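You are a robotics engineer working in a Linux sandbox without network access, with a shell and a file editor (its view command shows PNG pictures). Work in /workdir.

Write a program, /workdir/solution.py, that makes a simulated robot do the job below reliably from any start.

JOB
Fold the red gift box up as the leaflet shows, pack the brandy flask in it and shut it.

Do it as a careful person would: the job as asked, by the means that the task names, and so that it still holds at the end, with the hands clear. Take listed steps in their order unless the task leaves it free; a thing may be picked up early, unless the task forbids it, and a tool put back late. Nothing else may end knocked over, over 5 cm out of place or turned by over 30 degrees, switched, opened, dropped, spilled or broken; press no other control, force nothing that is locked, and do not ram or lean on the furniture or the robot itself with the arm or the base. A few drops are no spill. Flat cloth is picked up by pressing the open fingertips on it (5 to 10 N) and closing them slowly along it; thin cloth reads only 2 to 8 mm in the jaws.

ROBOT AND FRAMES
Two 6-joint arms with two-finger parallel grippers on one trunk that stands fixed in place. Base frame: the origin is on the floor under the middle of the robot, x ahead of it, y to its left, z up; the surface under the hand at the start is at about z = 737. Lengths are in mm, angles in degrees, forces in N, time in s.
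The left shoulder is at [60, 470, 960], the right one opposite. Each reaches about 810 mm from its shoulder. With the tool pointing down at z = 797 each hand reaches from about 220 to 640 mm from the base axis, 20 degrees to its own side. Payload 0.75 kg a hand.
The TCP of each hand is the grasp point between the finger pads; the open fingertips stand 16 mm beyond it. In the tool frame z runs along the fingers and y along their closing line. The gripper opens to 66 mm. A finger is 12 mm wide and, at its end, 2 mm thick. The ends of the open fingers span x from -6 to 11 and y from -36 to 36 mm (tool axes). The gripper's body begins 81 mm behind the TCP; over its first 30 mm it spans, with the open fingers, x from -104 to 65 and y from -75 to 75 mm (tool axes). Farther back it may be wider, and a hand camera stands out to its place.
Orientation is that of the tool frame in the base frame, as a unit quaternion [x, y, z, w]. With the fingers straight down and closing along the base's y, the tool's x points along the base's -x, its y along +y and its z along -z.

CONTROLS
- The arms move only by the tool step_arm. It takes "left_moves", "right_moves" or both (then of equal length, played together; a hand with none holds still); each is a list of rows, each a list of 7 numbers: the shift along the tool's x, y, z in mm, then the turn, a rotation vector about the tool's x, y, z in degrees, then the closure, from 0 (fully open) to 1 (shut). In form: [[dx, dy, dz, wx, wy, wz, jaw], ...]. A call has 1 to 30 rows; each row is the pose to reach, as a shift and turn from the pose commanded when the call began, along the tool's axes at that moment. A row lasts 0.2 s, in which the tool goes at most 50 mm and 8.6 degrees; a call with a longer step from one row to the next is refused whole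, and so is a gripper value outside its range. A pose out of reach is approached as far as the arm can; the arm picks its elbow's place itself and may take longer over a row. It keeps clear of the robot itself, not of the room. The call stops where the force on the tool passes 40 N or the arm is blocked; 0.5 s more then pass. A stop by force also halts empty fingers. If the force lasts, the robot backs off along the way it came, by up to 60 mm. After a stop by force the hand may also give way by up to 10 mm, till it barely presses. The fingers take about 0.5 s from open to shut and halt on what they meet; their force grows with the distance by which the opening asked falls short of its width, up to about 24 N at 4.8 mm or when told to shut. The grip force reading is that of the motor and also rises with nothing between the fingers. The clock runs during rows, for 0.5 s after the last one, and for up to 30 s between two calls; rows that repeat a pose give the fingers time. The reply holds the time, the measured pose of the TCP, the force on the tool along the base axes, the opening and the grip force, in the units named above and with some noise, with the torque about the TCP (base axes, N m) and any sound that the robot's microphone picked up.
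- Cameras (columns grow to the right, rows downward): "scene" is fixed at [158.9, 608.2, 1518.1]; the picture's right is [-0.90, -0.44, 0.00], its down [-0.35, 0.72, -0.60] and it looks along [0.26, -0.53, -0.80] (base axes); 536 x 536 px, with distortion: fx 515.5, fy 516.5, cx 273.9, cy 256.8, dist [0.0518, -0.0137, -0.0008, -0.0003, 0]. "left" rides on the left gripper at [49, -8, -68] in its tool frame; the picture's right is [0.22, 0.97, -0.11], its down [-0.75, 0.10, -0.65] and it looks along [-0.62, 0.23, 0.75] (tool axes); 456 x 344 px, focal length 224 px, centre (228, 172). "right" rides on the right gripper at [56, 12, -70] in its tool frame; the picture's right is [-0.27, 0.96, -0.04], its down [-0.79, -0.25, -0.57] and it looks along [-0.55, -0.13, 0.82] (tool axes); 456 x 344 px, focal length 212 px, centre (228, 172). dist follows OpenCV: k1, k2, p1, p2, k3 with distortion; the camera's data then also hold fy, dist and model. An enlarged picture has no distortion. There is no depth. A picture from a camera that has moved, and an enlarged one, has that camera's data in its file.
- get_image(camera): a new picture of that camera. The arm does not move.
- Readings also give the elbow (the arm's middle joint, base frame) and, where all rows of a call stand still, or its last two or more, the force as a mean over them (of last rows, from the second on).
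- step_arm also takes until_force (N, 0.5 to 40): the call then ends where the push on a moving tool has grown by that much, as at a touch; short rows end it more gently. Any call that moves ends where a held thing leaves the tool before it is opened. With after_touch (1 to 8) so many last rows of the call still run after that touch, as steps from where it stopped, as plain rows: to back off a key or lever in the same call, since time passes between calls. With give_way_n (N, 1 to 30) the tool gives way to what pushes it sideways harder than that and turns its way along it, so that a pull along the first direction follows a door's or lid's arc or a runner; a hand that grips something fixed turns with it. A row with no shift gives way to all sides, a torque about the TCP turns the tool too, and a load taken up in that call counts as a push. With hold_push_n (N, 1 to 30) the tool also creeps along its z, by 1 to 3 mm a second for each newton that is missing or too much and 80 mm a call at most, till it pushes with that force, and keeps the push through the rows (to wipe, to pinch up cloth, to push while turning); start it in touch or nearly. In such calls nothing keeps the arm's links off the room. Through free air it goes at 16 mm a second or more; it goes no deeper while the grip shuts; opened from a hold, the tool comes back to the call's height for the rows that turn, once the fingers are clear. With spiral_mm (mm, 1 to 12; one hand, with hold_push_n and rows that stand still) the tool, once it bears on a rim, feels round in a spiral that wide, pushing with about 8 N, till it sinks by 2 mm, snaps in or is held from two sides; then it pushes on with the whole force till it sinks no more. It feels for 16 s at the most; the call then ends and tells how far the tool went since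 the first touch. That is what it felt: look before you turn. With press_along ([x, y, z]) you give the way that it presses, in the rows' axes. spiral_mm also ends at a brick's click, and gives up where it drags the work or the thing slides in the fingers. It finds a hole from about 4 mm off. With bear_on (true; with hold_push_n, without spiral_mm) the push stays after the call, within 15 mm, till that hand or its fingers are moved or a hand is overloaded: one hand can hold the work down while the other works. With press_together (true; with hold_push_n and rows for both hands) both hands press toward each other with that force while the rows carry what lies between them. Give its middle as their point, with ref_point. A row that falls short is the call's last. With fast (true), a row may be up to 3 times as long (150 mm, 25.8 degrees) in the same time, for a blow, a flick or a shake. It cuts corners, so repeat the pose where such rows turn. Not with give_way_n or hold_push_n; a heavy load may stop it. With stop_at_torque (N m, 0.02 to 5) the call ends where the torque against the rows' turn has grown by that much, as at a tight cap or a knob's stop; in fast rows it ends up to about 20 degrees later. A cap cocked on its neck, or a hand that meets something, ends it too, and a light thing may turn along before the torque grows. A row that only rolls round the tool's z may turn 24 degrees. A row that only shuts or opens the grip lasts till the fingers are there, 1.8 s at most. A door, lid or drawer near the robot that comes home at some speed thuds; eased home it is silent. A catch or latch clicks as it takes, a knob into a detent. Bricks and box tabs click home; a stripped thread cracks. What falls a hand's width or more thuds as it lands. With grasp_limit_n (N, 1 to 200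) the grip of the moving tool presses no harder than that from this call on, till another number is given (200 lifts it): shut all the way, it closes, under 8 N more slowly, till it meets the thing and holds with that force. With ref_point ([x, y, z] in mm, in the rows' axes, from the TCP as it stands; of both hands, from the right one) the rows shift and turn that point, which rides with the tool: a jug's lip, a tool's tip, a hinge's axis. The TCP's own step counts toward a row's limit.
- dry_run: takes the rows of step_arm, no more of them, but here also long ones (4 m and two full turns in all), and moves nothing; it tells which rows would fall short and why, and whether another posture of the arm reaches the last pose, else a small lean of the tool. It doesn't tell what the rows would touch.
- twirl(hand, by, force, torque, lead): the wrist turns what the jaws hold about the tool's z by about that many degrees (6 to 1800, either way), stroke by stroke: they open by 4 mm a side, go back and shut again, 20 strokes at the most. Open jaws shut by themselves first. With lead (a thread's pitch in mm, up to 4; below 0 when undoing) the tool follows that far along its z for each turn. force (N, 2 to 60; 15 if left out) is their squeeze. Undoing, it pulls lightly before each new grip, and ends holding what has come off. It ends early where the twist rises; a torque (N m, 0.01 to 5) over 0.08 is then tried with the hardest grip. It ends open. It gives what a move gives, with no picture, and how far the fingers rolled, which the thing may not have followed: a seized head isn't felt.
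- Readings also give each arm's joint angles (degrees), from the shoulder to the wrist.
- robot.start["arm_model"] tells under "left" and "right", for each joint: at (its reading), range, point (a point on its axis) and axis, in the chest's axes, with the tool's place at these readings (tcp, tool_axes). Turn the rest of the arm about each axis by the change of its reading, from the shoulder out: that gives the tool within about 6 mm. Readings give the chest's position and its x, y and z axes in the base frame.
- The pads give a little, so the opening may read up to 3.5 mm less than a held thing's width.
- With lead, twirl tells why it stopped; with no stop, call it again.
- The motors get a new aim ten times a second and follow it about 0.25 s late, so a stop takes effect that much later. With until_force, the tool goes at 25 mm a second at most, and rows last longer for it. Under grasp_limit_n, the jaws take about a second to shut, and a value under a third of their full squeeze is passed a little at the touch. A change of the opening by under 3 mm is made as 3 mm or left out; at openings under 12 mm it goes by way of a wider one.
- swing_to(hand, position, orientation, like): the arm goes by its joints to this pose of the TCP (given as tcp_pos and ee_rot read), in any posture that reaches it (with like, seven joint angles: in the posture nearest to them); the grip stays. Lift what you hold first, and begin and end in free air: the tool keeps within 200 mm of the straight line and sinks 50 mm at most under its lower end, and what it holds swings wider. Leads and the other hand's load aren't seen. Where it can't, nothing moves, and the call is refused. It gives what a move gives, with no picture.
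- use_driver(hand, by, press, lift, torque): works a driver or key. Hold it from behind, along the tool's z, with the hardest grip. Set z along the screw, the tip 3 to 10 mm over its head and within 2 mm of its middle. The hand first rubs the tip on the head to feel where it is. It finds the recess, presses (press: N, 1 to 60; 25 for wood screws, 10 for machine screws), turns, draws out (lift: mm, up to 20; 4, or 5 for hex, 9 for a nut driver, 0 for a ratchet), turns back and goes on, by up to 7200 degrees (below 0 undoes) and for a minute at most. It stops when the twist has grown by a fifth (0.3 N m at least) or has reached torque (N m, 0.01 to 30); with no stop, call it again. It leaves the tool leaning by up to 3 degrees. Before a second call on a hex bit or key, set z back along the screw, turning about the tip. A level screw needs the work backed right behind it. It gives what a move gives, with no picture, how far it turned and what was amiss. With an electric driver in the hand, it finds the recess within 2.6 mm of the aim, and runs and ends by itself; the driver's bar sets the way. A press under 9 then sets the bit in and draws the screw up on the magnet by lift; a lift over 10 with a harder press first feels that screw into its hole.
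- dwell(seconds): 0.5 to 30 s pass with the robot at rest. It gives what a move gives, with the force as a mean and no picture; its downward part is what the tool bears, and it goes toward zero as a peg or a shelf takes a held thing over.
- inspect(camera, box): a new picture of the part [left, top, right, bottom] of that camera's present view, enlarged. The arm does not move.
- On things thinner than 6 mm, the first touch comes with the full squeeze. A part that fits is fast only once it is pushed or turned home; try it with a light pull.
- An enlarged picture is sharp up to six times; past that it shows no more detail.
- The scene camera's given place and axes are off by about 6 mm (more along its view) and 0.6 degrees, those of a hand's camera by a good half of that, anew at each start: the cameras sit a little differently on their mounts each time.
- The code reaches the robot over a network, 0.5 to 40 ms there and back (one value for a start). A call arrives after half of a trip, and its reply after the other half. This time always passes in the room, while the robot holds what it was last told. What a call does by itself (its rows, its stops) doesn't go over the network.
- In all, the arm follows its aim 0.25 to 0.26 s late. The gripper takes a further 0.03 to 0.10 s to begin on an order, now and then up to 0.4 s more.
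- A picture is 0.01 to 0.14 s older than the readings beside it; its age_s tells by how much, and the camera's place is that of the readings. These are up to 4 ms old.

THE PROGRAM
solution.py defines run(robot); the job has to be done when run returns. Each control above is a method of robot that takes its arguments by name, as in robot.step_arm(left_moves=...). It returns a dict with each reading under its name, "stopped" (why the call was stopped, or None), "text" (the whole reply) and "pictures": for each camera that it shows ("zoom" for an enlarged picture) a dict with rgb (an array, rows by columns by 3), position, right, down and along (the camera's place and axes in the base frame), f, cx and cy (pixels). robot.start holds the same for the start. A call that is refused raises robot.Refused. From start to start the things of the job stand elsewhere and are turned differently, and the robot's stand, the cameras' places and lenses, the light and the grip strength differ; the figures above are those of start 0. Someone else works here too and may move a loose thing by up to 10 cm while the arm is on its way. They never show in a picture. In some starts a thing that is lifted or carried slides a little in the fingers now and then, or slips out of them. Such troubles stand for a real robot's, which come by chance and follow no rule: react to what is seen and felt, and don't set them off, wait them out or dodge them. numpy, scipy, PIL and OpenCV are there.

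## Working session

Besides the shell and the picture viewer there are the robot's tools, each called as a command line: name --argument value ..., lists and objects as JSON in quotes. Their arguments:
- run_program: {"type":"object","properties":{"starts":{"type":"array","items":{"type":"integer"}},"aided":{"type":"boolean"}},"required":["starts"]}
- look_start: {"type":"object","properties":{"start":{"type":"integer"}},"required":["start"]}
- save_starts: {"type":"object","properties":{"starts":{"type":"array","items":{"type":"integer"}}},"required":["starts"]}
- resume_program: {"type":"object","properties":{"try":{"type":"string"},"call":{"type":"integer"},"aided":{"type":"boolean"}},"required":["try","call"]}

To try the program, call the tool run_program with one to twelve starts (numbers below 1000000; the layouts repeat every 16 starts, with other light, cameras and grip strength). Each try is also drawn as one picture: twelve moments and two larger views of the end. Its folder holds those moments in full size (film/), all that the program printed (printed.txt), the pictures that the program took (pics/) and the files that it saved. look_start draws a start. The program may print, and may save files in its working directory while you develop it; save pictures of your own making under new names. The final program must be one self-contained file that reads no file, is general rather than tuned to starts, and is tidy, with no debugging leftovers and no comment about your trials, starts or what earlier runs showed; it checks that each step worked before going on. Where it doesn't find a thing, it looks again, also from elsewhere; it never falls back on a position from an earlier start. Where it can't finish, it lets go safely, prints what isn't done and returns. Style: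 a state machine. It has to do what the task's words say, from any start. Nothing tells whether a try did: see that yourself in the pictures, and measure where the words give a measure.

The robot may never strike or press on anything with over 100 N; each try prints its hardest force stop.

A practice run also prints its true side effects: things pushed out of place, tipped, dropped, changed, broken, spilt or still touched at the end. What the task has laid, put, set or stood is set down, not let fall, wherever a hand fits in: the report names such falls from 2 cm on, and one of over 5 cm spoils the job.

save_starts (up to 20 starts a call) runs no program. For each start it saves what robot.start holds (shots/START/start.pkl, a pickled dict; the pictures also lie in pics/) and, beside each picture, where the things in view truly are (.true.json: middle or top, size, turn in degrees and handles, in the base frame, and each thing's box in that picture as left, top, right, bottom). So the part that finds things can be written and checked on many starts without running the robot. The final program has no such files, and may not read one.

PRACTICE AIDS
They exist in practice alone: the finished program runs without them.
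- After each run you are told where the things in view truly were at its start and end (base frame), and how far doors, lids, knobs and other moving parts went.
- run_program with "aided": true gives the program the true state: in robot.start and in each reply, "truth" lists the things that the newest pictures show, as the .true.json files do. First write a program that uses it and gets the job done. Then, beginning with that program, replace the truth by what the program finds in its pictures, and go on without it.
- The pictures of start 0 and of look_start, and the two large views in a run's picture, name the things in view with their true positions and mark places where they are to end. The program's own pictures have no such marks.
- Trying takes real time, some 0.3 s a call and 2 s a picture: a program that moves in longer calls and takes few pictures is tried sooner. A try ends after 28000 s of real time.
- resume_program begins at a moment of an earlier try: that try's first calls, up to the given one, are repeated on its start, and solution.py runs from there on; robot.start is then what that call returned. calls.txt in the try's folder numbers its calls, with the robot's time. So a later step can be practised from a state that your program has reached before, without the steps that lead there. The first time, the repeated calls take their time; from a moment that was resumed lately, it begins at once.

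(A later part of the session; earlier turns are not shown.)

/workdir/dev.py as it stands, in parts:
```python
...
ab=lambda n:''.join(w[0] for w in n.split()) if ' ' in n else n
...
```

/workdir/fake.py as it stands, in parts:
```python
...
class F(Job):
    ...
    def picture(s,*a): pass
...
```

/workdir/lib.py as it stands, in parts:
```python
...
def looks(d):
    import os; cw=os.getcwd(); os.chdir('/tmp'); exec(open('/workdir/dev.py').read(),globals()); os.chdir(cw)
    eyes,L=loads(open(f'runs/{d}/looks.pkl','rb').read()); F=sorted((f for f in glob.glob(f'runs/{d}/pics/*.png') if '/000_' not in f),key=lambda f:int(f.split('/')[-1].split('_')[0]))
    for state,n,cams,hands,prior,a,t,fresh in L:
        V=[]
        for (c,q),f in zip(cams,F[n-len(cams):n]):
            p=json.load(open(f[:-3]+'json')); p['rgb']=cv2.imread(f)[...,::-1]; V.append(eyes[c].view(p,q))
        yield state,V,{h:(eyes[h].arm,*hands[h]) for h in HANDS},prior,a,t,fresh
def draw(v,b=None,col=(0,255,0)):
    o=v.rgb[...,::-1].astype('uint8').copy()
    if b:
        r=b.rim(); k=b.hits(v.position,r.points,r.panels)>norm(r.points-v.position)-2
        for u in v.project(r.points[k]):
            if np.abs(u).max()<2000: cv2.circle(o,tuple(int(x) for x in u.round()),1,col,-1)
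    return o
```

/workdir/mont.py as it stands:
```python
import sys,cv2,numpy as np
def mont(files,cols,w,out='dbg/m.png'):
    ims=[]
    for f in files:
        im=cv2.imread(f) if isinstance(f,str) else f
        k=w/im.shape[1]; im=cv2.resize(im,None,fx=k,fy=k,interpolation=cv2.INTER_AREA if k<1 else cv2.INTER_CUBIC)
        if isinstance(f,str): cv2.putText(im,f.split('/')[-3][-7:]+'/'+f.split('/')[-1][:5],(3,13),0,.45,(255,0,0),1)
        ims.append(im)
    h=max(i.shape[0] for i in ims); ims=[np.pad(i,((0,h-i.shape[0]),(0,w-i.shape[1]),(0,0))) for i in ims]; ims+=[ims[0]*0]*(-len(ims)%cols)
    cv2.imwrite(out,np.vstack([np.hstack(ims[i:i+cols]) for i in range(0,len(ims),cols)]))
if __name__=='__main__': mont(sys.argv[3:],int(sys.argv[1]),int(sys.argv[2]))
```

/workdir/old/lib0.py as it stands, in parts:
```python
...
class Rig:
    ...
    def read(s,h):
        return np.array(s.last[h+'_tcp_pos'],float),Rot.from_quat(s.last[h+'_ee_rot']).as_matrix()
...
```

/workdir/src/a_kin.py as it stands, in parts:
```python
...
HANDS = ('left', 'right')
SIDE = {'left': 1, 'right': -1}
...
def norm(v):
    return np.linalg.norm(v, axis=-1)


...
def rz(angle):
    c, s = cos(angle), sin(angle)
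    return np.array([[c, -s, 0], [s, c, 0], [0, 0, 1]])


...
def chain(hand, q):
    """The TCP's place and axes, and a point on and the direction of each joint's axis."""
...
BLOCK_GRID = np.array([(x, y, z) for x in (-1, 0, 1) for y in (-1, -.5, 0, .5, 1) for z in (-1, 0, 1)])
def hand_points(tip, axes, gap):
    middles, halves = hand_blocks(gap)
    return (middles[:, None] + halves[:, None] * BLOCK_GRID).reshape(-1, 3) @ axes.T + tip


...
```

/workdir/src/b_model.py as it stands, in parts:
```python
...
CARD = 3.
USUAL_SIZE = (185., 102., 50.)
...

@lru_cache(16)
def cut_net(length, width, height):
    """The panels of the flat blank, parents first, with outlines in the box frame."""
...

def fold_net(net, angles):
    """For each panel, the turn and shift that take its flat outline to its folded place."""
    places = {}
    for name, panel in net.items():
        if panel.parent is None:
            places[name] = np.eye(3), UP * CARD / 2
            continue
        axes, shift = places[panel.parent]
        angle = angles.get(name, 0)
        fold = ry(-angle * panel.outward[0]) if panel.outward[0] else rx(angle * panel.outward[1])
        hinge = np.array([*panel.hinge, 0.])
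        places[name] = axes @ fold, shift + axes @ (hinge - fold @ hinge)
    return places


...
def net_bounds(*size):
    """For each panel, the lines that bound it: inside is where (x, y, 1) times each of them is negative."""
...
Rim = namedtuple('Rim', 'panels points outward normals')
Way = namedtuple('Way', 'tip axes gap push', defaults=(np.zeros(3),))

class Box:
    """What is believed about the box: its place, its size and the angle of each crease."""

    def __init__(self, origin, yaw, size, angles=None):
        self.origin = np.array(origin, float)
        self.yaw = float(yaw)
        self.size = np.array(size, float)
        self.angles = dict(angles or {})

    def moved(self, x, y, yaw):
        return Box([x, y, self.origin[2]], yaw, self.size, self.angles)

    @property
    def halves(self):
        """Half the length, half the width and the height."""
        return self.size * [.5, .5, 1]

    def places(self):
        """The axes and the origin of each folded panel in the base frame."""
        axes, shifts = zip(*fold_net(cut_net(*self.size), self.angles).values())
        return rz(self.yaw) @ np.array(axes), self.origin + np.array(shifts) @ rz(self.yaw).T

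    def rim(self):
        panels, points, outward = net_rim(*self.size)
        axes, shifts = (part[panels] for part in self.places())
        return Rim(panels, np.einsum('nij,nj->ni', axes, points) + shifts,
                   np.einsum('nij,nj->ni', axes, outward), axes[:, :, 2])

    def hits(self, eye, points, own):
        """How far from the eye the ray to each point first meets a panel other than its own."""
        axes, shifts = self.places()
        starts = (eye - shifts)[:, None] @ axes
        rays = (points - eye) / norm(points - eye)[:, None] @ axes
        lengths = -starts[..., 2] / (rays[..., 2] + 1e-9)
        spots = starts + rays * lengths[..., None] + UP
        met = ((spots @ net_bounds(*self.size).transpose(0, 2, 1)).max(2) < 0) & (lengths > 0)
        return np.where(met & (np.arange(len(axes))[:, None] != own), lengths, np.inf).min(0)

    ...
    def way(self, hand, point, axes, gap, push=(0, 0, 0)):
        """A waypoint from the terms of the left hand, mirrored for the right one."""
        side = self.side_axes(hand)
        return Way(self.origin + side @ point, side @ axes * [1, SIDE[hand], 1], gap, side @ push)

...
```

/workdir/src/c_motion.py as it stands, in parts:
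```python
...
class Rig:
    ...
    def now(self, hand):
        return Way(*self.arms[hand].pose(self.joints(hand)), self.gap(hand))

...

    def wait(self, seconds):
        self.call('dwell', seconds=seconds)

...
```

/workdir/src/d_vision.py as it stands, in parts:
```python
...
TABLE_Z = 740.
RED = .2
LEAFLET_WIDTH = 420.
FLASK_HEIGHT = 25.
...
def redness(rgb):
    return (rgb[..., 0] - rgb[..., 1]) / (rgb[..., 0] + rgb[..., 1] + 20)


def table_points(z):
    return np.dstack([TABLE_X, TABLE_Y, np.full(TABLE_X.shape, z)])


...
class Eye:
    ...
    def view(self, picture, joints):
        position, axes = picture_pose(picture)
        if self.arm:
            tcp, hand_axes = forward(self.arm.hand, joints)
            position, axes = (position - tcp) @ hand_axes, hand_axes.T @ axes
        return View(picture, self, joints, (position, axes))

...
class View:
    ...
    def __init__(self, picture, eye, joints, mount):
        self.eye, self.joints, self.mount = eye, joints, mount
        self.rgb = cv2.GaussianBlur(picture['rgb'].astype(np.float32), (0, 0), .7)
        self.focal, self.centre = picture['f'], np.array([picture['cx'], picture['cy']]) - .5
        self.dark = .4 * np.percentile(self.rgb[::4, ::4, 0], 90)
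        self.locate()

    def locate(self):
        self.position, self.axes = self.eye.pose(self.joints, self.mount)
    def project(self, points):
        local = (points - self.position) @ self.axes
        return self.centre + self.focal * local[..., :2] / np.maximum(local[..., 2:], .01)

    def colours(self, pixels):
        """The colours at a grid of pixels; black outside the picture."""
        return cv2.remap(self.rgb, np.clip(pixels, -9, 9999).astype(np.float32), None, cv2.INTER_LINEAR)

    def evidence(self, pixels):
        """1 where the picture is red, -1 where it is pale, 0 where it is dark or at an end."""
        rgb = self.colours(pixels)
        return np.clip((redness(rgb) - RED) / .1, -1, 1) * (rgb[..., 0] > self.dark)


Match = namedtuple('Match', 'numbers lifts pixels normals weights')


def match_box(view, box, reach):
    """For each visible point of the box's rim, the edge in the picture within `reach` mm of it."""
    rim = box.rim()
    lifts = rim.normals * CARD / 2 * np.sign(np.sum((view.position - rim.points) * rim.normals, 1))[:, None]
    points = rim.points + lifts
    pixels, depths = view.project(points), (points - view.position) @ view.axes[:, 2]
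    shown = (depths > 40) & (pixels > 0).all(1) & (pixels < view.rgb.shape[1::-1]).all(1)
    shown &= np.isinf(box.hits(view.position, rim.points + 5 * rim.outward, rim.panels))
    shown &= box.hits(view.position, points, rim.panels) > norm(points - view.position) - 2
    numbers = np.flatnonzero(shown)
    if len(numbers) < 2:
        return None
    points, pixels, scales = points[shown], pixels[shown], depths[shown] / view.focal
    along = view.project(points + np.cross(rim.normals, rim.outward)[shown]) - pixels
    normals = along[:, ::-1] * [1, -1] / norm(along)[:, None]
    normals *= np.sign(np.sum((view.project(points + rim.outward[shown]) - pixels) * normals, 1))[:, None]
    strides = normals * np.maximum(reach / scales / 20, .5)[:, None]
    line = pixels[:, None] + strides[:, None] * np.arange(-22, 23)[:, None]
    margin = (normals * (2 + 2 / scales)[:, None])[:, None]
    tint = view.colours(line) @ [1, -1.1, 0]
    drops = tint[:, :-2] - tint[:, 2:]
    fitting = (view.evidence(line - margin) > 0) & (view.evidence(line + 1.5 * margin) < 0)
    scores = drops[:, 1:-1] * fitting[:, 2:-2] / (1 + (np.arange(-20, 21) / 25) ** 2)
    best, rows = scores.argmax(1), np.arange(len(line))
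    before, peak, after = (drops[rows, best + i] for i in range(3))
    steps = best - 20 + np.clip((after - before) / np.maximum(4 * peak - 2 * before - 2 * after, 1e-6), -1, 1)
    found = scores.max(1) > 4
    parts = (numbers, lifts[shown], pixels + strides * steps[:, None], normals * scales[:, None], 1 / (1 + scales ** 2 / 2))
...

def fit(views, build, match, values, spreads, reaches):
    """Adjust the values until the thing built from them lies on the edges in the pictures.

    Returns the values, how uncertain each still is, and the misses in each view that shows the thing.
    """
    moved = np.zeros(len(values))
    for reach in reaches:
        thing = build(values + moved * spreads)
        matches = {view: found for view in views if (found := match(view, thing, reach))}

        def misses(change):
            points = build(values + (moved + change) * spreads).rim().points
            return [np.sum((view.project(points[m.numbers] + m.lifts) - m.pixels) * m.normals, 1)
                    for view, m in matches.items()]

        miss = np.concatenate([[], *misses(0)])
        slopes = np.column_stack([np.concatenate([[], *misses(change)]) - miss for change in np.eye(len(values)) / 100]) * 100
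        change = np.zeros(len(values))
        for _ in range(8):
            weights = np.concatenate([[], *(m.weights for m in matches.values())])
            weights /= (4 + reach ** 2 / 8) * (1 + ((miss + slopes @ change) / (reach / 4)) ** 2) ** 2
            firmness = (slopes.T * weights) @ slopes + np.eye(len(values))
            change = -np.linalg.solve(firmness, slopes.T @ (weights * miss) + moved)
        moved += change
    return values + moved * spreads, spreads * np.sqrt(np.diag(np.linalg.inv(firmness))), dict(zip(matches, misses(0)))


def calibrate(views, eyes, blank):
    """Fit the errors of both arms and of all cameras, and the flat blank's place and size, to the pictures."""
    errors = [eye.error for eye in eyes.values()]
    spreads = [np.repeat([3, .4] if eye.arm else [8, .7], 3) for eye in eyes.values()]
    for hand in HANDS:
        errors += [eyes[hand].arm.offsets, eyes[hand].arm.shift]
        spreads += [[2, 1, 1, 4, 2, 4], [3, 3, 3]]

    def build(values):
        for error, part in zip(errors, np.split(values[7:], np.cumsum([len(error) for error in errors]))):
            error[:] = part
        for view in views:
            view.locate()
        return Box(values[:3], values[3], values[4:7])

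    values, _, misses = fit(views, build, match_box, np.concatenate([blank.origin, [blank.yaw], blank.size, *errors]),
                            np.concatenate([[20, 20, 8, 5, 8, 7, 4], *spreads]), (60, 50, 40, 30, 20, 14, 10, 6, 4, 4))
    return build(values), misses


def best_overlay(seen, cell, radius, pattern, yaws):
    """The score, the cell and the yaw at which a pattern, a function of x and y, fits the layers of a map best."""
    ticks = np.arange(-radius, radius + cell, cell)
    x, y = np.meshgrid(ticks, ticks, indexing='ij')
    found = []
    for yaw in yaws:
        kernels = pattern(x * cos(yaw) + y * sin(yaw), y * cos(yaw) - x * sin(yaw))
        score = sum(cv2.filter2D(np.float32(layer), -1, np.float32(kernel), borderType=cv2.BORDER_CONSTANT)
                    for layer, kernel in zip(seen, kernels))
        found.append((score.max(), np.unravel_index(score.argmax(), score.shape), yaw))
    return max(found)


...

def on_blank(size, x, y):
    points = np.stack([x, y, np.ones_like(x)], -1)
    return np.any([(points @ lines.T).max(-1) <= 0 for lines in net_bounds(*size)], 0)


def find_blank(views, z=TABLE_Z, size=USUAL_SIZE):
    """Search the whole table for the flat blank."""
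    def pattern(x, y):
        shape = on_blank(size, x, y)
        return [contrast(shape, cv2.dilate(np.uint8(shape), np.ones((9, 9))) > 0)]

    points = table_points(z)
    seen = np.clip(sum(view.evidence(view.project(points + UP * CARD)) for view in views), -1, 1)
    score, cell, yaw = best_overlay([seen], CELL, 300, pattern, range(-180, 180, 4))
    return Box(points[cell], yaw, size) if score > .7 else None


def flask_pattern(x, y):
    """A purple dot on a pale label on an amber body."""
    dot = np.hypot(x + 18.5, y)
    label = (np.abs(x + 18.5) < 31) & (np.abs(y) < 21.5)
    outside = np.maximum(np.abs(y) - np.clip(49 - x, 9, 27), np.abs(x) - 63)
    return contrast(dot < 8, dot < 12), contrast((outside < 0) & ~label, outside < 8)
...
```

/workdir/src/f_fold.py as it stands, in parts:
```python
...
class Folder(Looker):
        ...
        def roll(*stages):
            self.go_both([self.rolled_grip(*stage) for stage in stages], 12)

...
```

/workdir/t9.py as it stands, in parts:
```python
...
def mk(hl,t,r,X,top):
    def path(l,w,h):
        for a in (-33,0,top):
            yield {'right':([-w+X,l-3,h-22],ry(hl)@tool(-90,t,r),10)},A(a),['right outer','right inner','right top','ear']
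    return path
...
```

View /workdir/dbg/m.png

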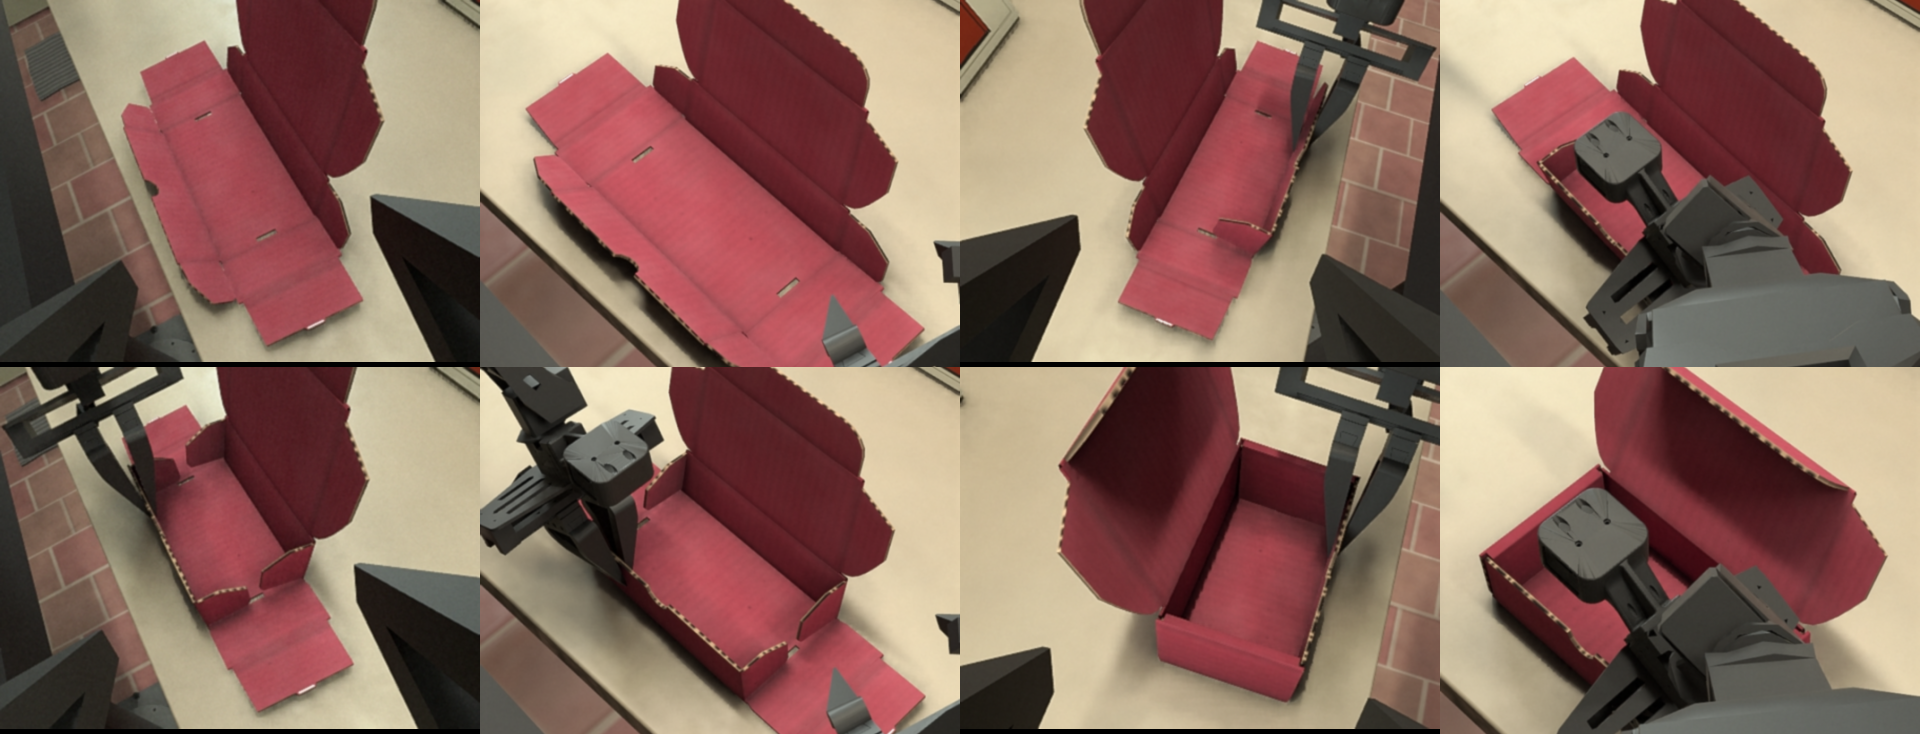

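```bash
cd /workdir && cp -r src old/src_ctx9 && python - <<'EOF'
import re
def sub(f,a,b,n=1):
    s=open(f).read(); assert s.count(a)>=1,(f,a); open(f,'w').write(s.replace(a,b) if n==0 else s.replace(a,b,n))
open('ed.py','w').write('''def sub(f,a,b):
    f='/workdir/'+f; s=open(f).read(); assert s.count(a)==1,(f,s.count(a),a); open(f,'w').write(s.replace(a,b))
def swap(f,start,end,b):
    f='/workdir/'+f; s=open(f).read(); assert s.count(start)==1,(f,s.count(start),start); i=s.index(start); j=s.index(end,i+1) if end else len(s); open(f,'w').write(s[:i]+b+s[j:])
''')
from ed import *
swap('src/b_model.py','@lru_cache(16)\ndef net_rim','Way = namedtuple','''def on_blank(size, x, y):
    points = np.stack([x, y, np.ones_like(x)], -1)
    return np.any([(points @ lines.T).max(-1) <= 0 for lines in net_bounds(*size)], 0)


@lru_cache(16)
def net_rim(*size):
    """Points all round each flat panel: its number, the point, the outward direction and whether the card is cut there."""
    rows = []
    for number, (panel, usual) in enumerate(zip(cut_net(*size).values(), cut_net(*USUAL_SIZE).values())):
        corners = np.array(panel.outline)
        sides = np.roll(corners, -1, 0) - corners
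        winding = np.sign(np.sum(corners[:, 0] * sides[:, 1] - corners[:, 1] * sides[:, 0]))
        for corner, side, count in zip(corners, sides, norm(np.roll(usual.outline, -1, 0) - usual.outline) // 7):
            outward = winding * side[::-1] * [1, -1] / norm(side)
            rows += [(number, *(corner + side * (i + .5) / count), 0, *outward, 0) for i in range(int(count))]
    numbers, points, outward = np.split(np.array(rows), [1, 4], 1)
    return np.int32(numbers[:, 0]), points, outward, ~on_blank(size, *(points + outward).T[:2])


Rim = namedtuple('Rim', 'panels points outward normals cut')
''')
sub('src/b_model.py','panels, points, outward = net_rim','panels, points, outward, cut = net_rim')
sub('src/b_model.py','''axes, outward), axes[:, :, 2])
''','''axes, outward), axes[:, :, 2], cut)

    def outlines(self):
        return [panel.outline @ axes.T[:2] + shift for panel, axes, shift in zip(cut_net(*self.size).values(), *self.places())]
''')
swap('src/d_vision.py','def on_blank','def find_blank','')
sub('src/c_motion.py','''    def wait(self''','''    def bulk(self, hand):
        """Clouds of points whose hulls enclose the arm; the last ten are the fingers."""
        joints = chain(hand, self.joints(hand) + self.arms[hand].offsets)[2][1:4, None] + 50 * BLOCK_GRID
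        return [np.vstack(joints[:2]), np.vstack(joints[1:]), *hand_points(*self.now(hand)[:3]).reshape(-1, len(BLOCK_GRID), 3)]

    def wait(self''')
sub('src/d_vision.py','''        self.locate()

    def locate''','''        self.free = np.ones(self.rgb.shape[:2], np.float32)
        self.locate()

    def hide(self, clouds):
        """Leave out the parts of the picture that the hulls of these clouds of points cover."""
        for cloud in clouds:
            ahead = cloud[(cloud - self.position) @ self.axes[:, 2] > 10]
            if len(ahead) > 2:
                cv2.fillConvexPoly(self.free, cv2.convexHull(np.int32(self.project(ahead))), 0)

    def locate''')
EOF
cat >> lib.py <<'EOF'
def hide(V,hands):
    class R(Rig):
        def __init__(s): s.arms={h:hands[h][0] for h in HANDS}
        def joints(s,h): return hands[h][1]
        def gap(s,h): return hands[h][2]
    for v in V:
        for h in HANDS: v.hide(R().bulk(h)[-10 if v.eye.arm is hands[h][0] else 0:])
EOF
cat > t14.py <<'EOF'
from lib import *
L=list(looks('067_start1'))
ims=[]
for i in (6,12,19,26):
    state,V,hands,prior,a,t,fresh=L[i]; hide(V,hands)
    for v in V[:2]:
        o=np.dstack([np.clip(redness(v.rgb)*450,0,255)]*3).astype('uint8'); o[...,0]=np.where(v.free>0,o[...,0],120); o[...,2]=np.where(v.rgb[...,0]<v.dark,o[...,2]//2+60,o[...,2])
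        r=t.rim(); k=t.hits(v.position,r.points,r.panels)>norm(r.points-v.position)-2
        for u in v.project(r.points[k]): cv2.circle(o,tuple(int(x) for x in u.round()),1,(0,255,0),-1)
        ims.append(o if len(o)<400 else o[60:470])
mont(ims,4,480)
EOF
python t14.py
```

```text
(no output)
```

View /workdir/dbg/m.png

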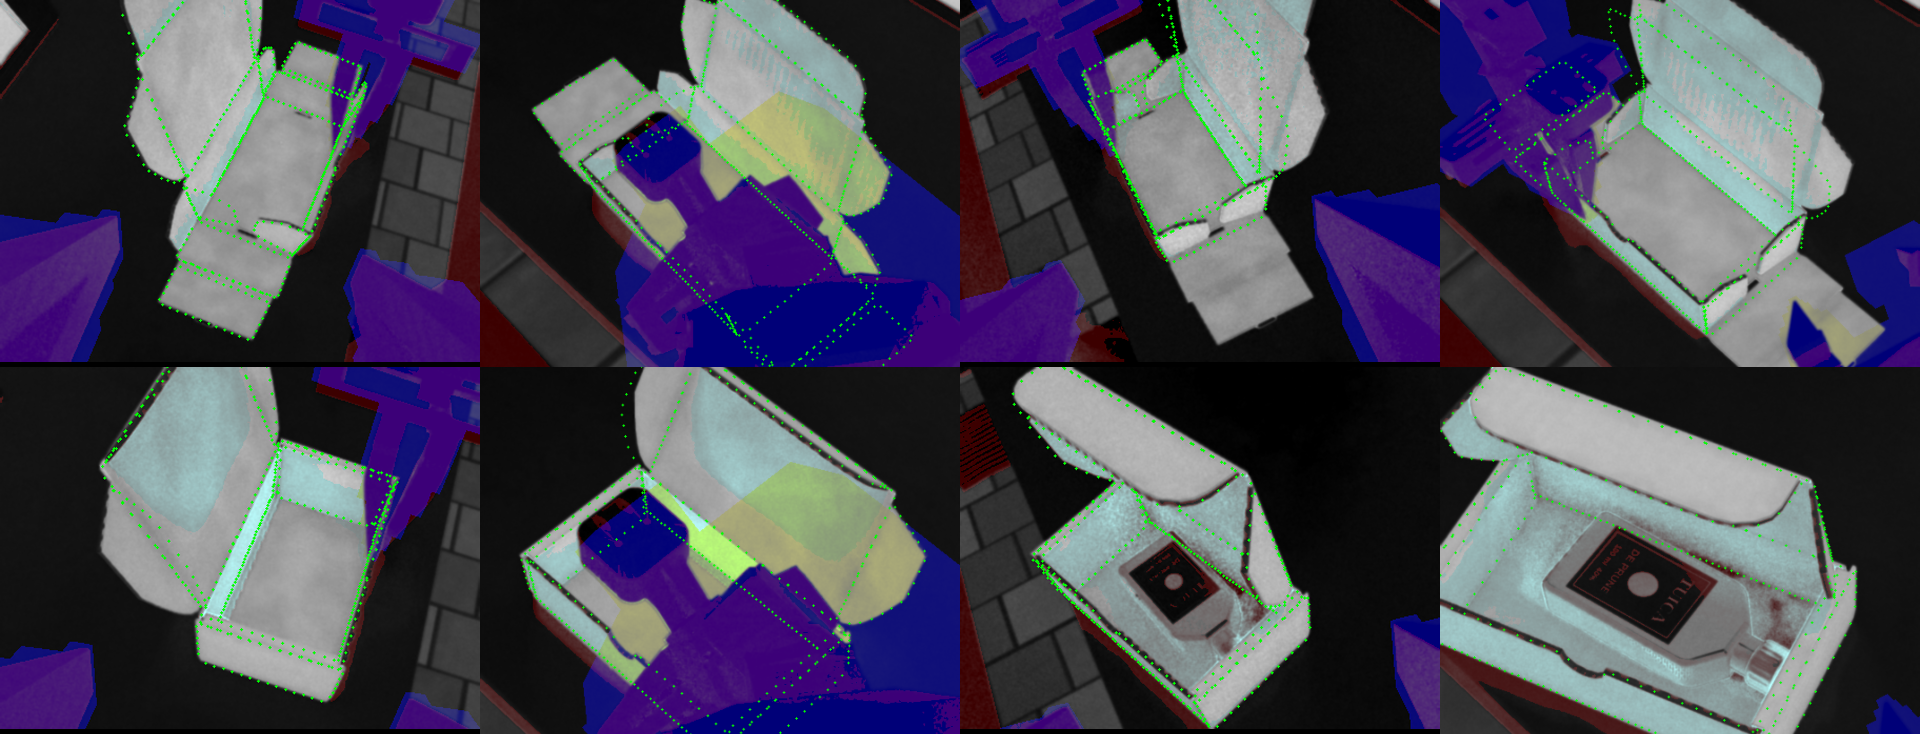

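```bash
cd /workdir && python - <<'EOF'
from ed import *
sub('src/c_motion.py','+ 50 * BLOCK_GRID','+ 36 * BLOCK_GRID')
sub('src/d_vision.py','RED = .2\n','RED = .16            # how much redder than the table the card is at the least\n')
sub('src/d_vision.py','''        self.free = np.ones(self.rgb.shape[:2], np.float32)
''','''        red, green = redness(self.rgb), self.rgb[..., 1]
        self.signs = np.clip((red - np.median(red[green >= .7 * np.percentile(green, 95)]) - RED) / .1, -1, 1)
''')
sub('src/d_vision.py','cv2.fillConvexPoly(self.free,','cv2.fillConvexPoly(self.signs,')
swap('src/d_vision.py','    def colours(self','def fit(','''    def colours(self, pixels):
        return sample(self.rgb, pixels)

    def evidence(self, pixels):
        """1 where the picture is red, -1 where it is not, 0 where an arm is in the way."""
        return sample(self.signs, pixels)


Match = namedtuple('Match', 'numbers lifts pixels normals weights sought')


def visible_rim(view, box, rim):
    """The rim points at which the red must end in this view, how far that is from the card's middle, and the room beyond."""
    rays = (view.position - rim.points) / norm(view.position - rim.points)[:, None]
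    facing, edge_on = np.sum(rays * rim.normals, 1), np.sum(rays * rim.outward, 1)
    round_fold = rim.outward * np.abs(facing)[:, None] - rim.normals * (np.sign(facing) * edge_on)[:, None]
    lifts = np.where(rim.cut[:, None], rim.normals * np.sign(facing)[:, None], round_fold / norm(round_fold)[:, None]) * CARD / 2
    points = rim.points + lifts
    room = np.where(np.isinf(box.hits(view.position, rim.points + 5 * round_fold, rim.panels)), 5, rim.cut * edge_on * CARD / 2)
    shown = (room > .6) & ((points - view.position) @ view.axes[:, 2] > 40) & (np.abs(facing) > .12)
    shown &= (view.evidence(view.project(points[:, None] + 4 * round_fold[:, None] * [[-1], [1]])) != 0).all(1)
    shown &= box.hits(view.position, points, rim.panels) > norm(points - view.position) - 2
    return np.flatnonzero(shown), lifts[shown], room[shown]


def match_box(view, box, reach):
    """For each visible point of the box's rim, the edge in the picture within `reach` mm of it."""
    rim = box.rim()
    numbers, lifts, room = visible_rim(view, box, rim)
    if len(numbers) < 2:
        return None
    points = rim.points[numbers] + lifts
    pixels, scales = view.project(points), (points - view.position) @ view.axes[:, 2] / view.focal
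    along = view.project(points + np.cross(rim.normals, rim.outward)[numbers]) - pixels
    normals = along[:, ::-1] * [1, -1] / norm(along)[:, None]
    normals *= np.sign(np.sum((view.project(points + rim.outward[numbers]) - pixels) * normals, 1))[:, None]
    strides = normals * np.maximum(reach / scales / 20, .25)[:, None]
    line = pixels[:, None] + strides[:, None] * np.arange(-24, 25)[:, None]
    inside, outside = ((normals * length[:, None])[:, None] for length in (1 + 2 / scales, room * (.4 + 1 / scales)))
    tint = view.colours(line) @ [1, -1.1, 0]
    drops = tint[:, :-4] - tint[:, 4:]
    fitting = (view.evidence(line - inside) > 0) & (view.evidence(line + outside) < 0)
    scores = drops[:, 2:-2] * fitting[:, 4:-4] / (1 + (np.arange(-20, 21) / 25) ** 2)
    best, rows = scores.argmax(1), np.arange(len(line))
    before, peak, after = (drops[rows, best + i] for i in (0, 2, 4))
    steps = best - 20 + np.clip((after - before) / np.maximum(2 * peak - before - after, 1e-6), -2, 2)
    found = scores.max(1) > 4
    parts = (numbers, lifts, pixels + strides * steps[:, None], normals * scales[:, None], 1 / (1 + scales ** 2 / 2))
    return Match(*(part[found] for part in parts), len(numbers))


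''')
sub('src/d_vision.py','def table_points','''def sample(picture, pixels):
    """The picture's values at a grid of pixels; zero beyond its ends."""
    return cv2.remap(picture, np.clip(pixels, -9, 9999).astype(np.float32), None, cv2.INTER_LINEAR)


def table_points''')
sub('src/d_vision.py','def fit(views, build, match, values','def fit(views, build, values')
sub('src/d_vision.py','found := match(view','found := match_box(view')
sub('src/d_vision.py','fit(views, build, match_box, ','fit(views, build, ')
sub('src/d_vision.py','def best_overlay','''def agreement(views, box):
    """How many of the rim's points are seen where they should be, and how many are not."""
    matches = [match for view in views if (match := match_box(view, box, 4))]
    found = sum(len(match.numbers) for match in matches)
    return np.array([found, sum(match.sought for match in matches) - found])


def refine_box(views, box, spreads, reaches):
    """Fit the box's place, and the creases that have a spread, to the pictures."""
    def build(values):
        return box.moved(*values[:3]).folded(zip(spreads, values[3:]))

    values = np.r_[box.origin[:2], box.yaw, [box.angles[crease] for crease in spreads]]
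    return build(fit(views, build, values, np.r_[8, 8, 4, list(spreads.values())], reaches)[0])


def measure_box(views, box, free, unsure):
    """The box that fits the pictures best: free creases may have crept, unsure ones may stand at any angle."""
    spreads = {crease: 15 if crease in unsure else 4 for crease in (*free, *unsure)}
    box = refine_box(views, box, spreads, (20, 12, 7))
    for crease in unsure:
        start = box.angles[crease]
        angle = max(start + np.arange(-6 * ((start + 45) // 6), 125 - start, 6), key=lambda angle:
                    agreement(views, box.folded({crease: angle})) @ [1, -.5] - abs(angle - start) / 12)
        box = box.folded({crease: angle})
    return refine_box(views, box, spreads, (8, 5, 4))


def search_box(views, box):
    """The place near the last known one where all of the box falls on red in every picture."""
    rim = box.rim()
    points = (rim.points - 6 * rim.outward)[::3] - box.origin
    origins = box.origin + np.mgrid[-140:141:7, -140:141:7, 0:1].reshape(3, -1).T
    yaws = np.arange(-60, 61, 5)
    scores = np.array([sum(view.evidence(view.project(origins[:, None] + points @ rz(yaw).T)).mean(1) for view in views)
                       for yaw in yaws])
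    turned, shifted = np.unravel_index(scores.argmax(), scores.shape)
    return box.moved(*origins[shifted, :2], box.yaw + yaws[turned])


def best_overlay''')
sub('src/b_model.py','''        self.angles = dict(angles or {})
''','''        self.angles = dict.fromkeys(CREASES, 0.) | dict(angles)
''')
sub('src/b_model.py','size, angles=None)','size, angles=())')
sub('src/b_model.py','''    @property
''','''    def folded(self, angles):
        return Box(self.origin, self.yaw, self.size, self.angles | dict(angles))

    @property
''')
sub('src/b_model.py',"Rim = namedtuple","CREASES = tuple(cut_net(*USUAL_SIZE))[1:]\nRim = namedtuple")
sub('src/b_model.py','angles.get(name, 0)','angles[name]')
swap('src/b_model.py','    def outlines','    def hits','')
EOF
python --version; cat > t15.py <<'EOF'
from lib import *
L=list(looks('067_start1')); rng=np.random.default_rng(int(sys.argv[1]))
for i,(state,V,hands,prior,a,t,fresh) in enumerate(L):
    hide(V,hands); prior=prior.folded({}); t=t.folded({})
    if i+1<len(L):
        for k in L[i+1][4][0]: k=k.replace('_',' '); t.angles[k]=prior.angles[k]
    uns=[k.replace('_',' ') for k in a[0]]
    p=prior.moved(*(np.r_[prior.origin[:2],prior.yaw]+rng.normal(0,[4,4,2]))).folded({k:prior.angles[k]+rng.normal(0,10) for k in uns})
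    t0=time.time(); b=measure_box(V[:2],p,CREASES,uns); g=agreement(V[:2],b)
    if g[0]<g[1]*2: b=measure_box(V[:2],search_box(V[:2],b),CREASES,uns); g=np.r_[g,agreement(V[:2],b)]
    print(i,state[5:],f'{time.time()-t0:.1f}s',g,np.r_[b.origin[:2]-t.origin[:2],b.yaw-t.yaw],*[f"{ab(k)}:{b.angles[k]:.0f}/{v:.0f}{'' if k in fresh else '?'}" for k,v in t.angles.items() if abs(v-b.angles[k])>3])
EOF
python t15.py 0
```

```text
Python 3.13.15
0  the blank 0.1s [300  13] [ 0.  0. -0.]
1  the blank 0.4s [364   6] [ 0. -0.  0.]
2  the long walls 0.1s [270  10] [0. 0. 0.]Traceback (most recent call last):
  File "/workdir/t15.py", line 11, in <module>
    print(i,state[5:],f'{time.time()-t0:.1f}s',g,np.r_[b.origin[:2]-t.origin[:2],b.yaw-t.yaw],*[f"{ab(k)}:{b.angles[k]:.0f}/{v:.0f}{'' if k in fresh else '?'}" for k,v in t.angles.items() if abs(v-b.angles[k])>3])
                                                                                                   ^^
NameError: name 'ab' is not defined. Did you mean: 'a'?
```

```bash
cd /workdir && echo "ab=lambda n:''.join(w[0] for w in n.split()) if ' ' in n else n" >> lib.py; python t15.py 0
```

```text
0  the blank 0.1s [300  13] [ 0.  0. -0.]
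1  the blank 0.4s [364   6] [ 0. -0.  0.]
2  the long walls 0.1s [270  10] [0. 0. 0.]
3  the long walls 0.8s [302  12] [ 1.  1. -0.] ri:13/8
4 the left ears 0.1s [303  12] [ 1.  1. -0.] front:38/90
5 the left ears 0.1s [231  38] [-0.  0. -0.] front:90/78
6 the left ears 0.2s [239  13] [-1. -0. -0.]
7 the left ears 0.2s [266  10] [ 0.  0. -0.]
8 the right ears 0.1s [268 118] [-0.  0. -0.]
9 the right ears 0.1s [249  10] [ 1.  1. -0.]
10 the right ears 0.2s [261  11] [ 1.  1. -1.]
11 the right ears 0.2s [287  16] [ 1.  1. -0.]
12 the right side 0.1s [288  14] [ 0.  2. -0.]
13 the right side 0.9s [287  40] [ 1.  2. -0.] rfe:81/89 rbe:80/89? rt:96/81
14 the left side 0.1s [330  16] [ 1.  2. -0.] lfe:93/90 rt:81/90 ri:98/89
15 the left side 0.1s [254  14] [1. 0. 0.]
16 the left side 0.9s [239  26] [-0. -1.  0.] lfe:81/89 lbe:82/89? lt:43/90 li:2/89
17 the tuck 0.1s [219  19] [ 0. -1.  0.] lt:90/95 li:89/84 ro:92/89
18 the tuck 0.3s [245  19] [ 0. -2.  1.]
19 the left wing 0.1s [256  20] [ 0. -2. -0.]
20 the left wing 0.2s [286  21] [ 0. -2.  1.]
21 the right wing 0.1s [387  36] [ 1. -1.  0.]
22 the right wing 0.1s [287  11] [ 1.  2. -0.]
23 the right wing 0.2s [292  13] [ 0.  2. -0.] lo:93/89
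24 the flask 0.1s [374  32] [ 0. -2.  0.]
25  the wings in 0.1s [380  16] [ 0.  1. -0.]
26  the wings in 1.7s [150 250 393  34] [ 0.  2. -0.] rt:90/95 ri:89/84?
```

```bash
cd /workdir && cat > t16.py <<'EOF'
from lib import *
L=list(looks('067_start1')); ims=[]
for i,(state,V,hands,prior,a,t,fresh) in enumerate(L):
    if i not in (20,22,24,25): continue
    hide(V,hands); prior=prior.folded({}); t=t.folded({})
    if i+1<len(L):
        for k in L[i+1][4][0]: k=k.replace('_',' '); t.angles[k]=prior.angles[k]
    v=V[0]; K=2; o=cv2.resize(draw(v),None,fx=K,fy=K,interpolation=cv2.INTER_CUBIC); m=match_box(v,t,5); r=t.rim()
    for p,q in zip(v.project(r.points[m.numbers]+m.lifts),m.pixels):
        cv2.line(o,tuple(np.int32((p+.5)*K)),tuple(np.int32((q+.5)*K)),(255,0,0),1); cv2.circle(o,tuple(np.int32((p+.5)*K)),1,(0,200,0),-1)
    ims.append(o[:,120:800])
mont(ims[1:3],2,680)
EOF
python t16.py
```

```text
(no output)
```

View /workdir/dbg/m.png

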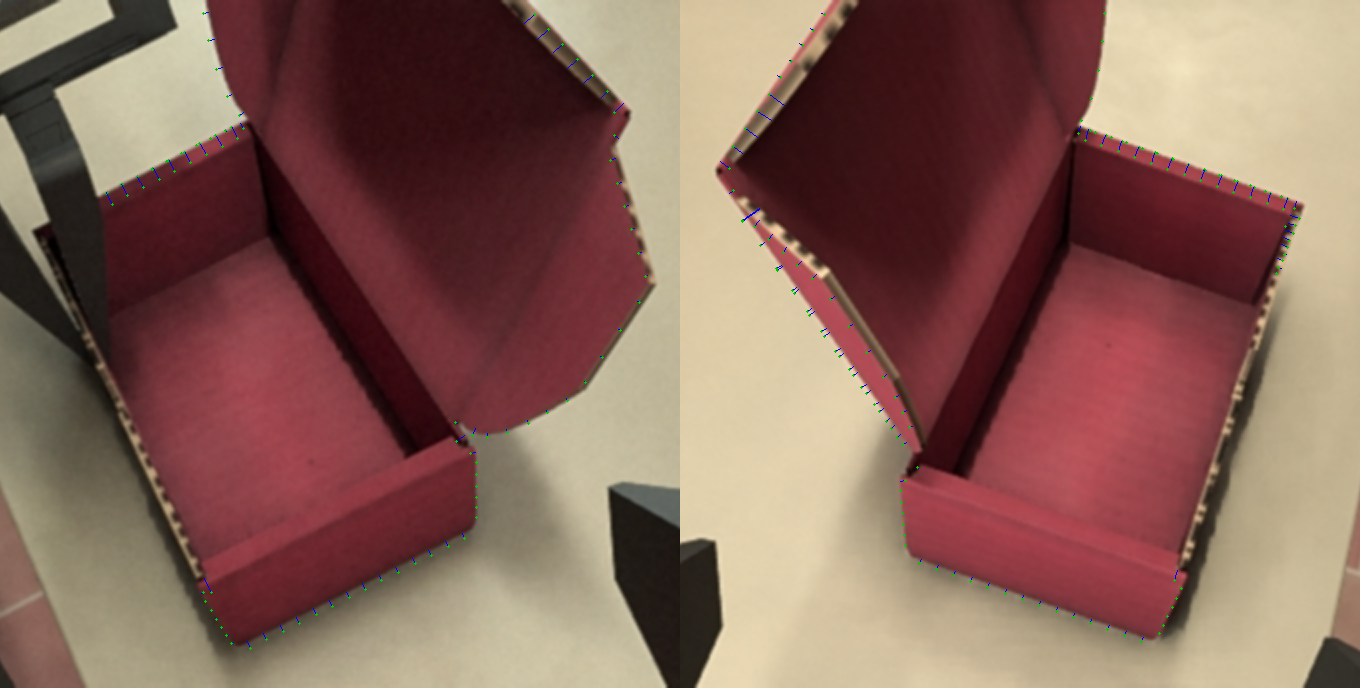

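```bash
cd /workdir && cat > t16.py <<'EOF'
import lib
from lib import *
src=open('src/b_model.py').read(); src=src[src.index('def fold_net'):src.index('@lru_cache(16)\ndef net_bounds')].replace('*panel.hinge, 0.]','*panel.hinge, HZ]'); exec(src,lib.__dict__)
L=list(looks('067_start1'))
for l in L: hide(l[1],l[2])
for hz in (0,.75,1.5):
  lib.HZ=hz; E=[];G=0;R=[]
  for i,(state,V,hands,prior,a,t,fresh) in enumerate(L):
    if i not in (3,7,11,12,15,17,18,19,20,21,22,23,24,25): continue
    prior=prior.folded({}); t=t.folded({})
    for k in L[i+1][4][0]: k=k.replace('_',' '); t.angles[k]=prior.angles[k]
    b=measure_box(V[:2],t,CREASES,()); G+=agreement(V[:2],b); s=SIDE[V[0].eye.arm.hand]
    E.append(np.r_[(b.origin[:2]-t.origin[:2])*[1,s],(b.yaw-t.yaw)*s,[b.angles[k]-t.angles[k] for k in('front','back','lid','tuck','left outer','right outer')]])
    for v in V[:2]: m=match_box(v,b,4); R+=list(np.sum((v.project(b.rim().points[m.numbers]+m.lifts)-m.pixels)*m.normals,1))
  np.set_printoptions(precision=1); print(hz,G,np.mean(np.abs(R)).round(2),np.mean(R).round(2),np.mean(E,0),np.std(E,0))
EOF
python t16.py
```

```text
0 [4125  254] 0.57 -0.13 [ 0.4 -1.3  0.3 -0.9  0.1  0.1 -0.1 -0.3  0.8] [0.3 0.7 0.3 0.2 0.2 0.4 1.3 1.9 1.6]
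0.75 [4088  284] 0.51 0.04 [ 0.6 -1.3  0.3 -0.4  1.1 -0.5 -0.1  0.8  2.3] [0.3 0.6 0.3 0.2 0.3 0.8 1.4 2.2 2.5]
1.5 [4128  358] 0.61 0.15 [ 0.6 -1.3  0.3  0.1  1.9 -1.  -0.   1.7  3.8] [0.3 0.7 0.3 0.3 0.4 0.9 1.4 2.8 3.4]
```

```bash
cd /workdir && cat > t16.py <<'EOF'
from lib import *
L=list(looks('067_start1'))
for l in L: hide(l[1],l[2])
for nv in (slice(0,1),slice(1,2),slice(0,2)):
  E={1:[],-1:[]}
  for i,(state,V,hands,prior,a,t,fresh) in enumerate(L):
    if i not in (3,7,11,12,15,17,18,19,20,21,22,23,24,25): continue
    prior=prior.folded({}); t=t.folded({})
    for k in L[i+1][4][0]: k=k.replace('_',' '); t.angles[k]=prior.angles[k]
    build=lambda v:Box(v[:3],v[3],t.size,dict(zip(CREASES,v[4:])))
    v=fit(V[nv],build,np.r_[t.origin,t.yaw,[t.angles[c] for c in CREASES]],np.r_[8,8,8,4,[3]*len(CREASES)],(8,5,4,4))[0]
    E[SIDE[V[0].eye.arm.hand]].append(v[:4]-np.r_[t.origin,t.yaw])
  np.set_printoptions(precision=1); print([(np.mean(e,0),np.std(e,0)) for e in E.values()])
print(t.size,t.origin)
EOF
python t16.py
```

```text
[(array([-0. , -2.1, -1.1,  0.2]), array([0.4, 0.9, 1. , 0.3])), (array([ 1.1,  2.4, -1. , -0.4]), array([0.7, 1.3, 1.7, 0.1]))]
[(array([ 0.3,  0.7, -0. ,  0.1]), array([0.4, 0.8, 0.8, 0.3])), (array([ 0.5,  1.6, -0.4, -0.3]), array([0.4, 0.5, 0.8, 0.2]))]
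[(array([-0. , -0.4,  1.1,  0.2]), array([0.3, 0.4, 0.4, 0.3])), (array([ 0.7,  1.9, -0.7, -0.3]), array([0.3, 0.3, 0.2, 0.2]))]
[189.1  98.1  45.2] [320.3 -15.4 739.9]
```

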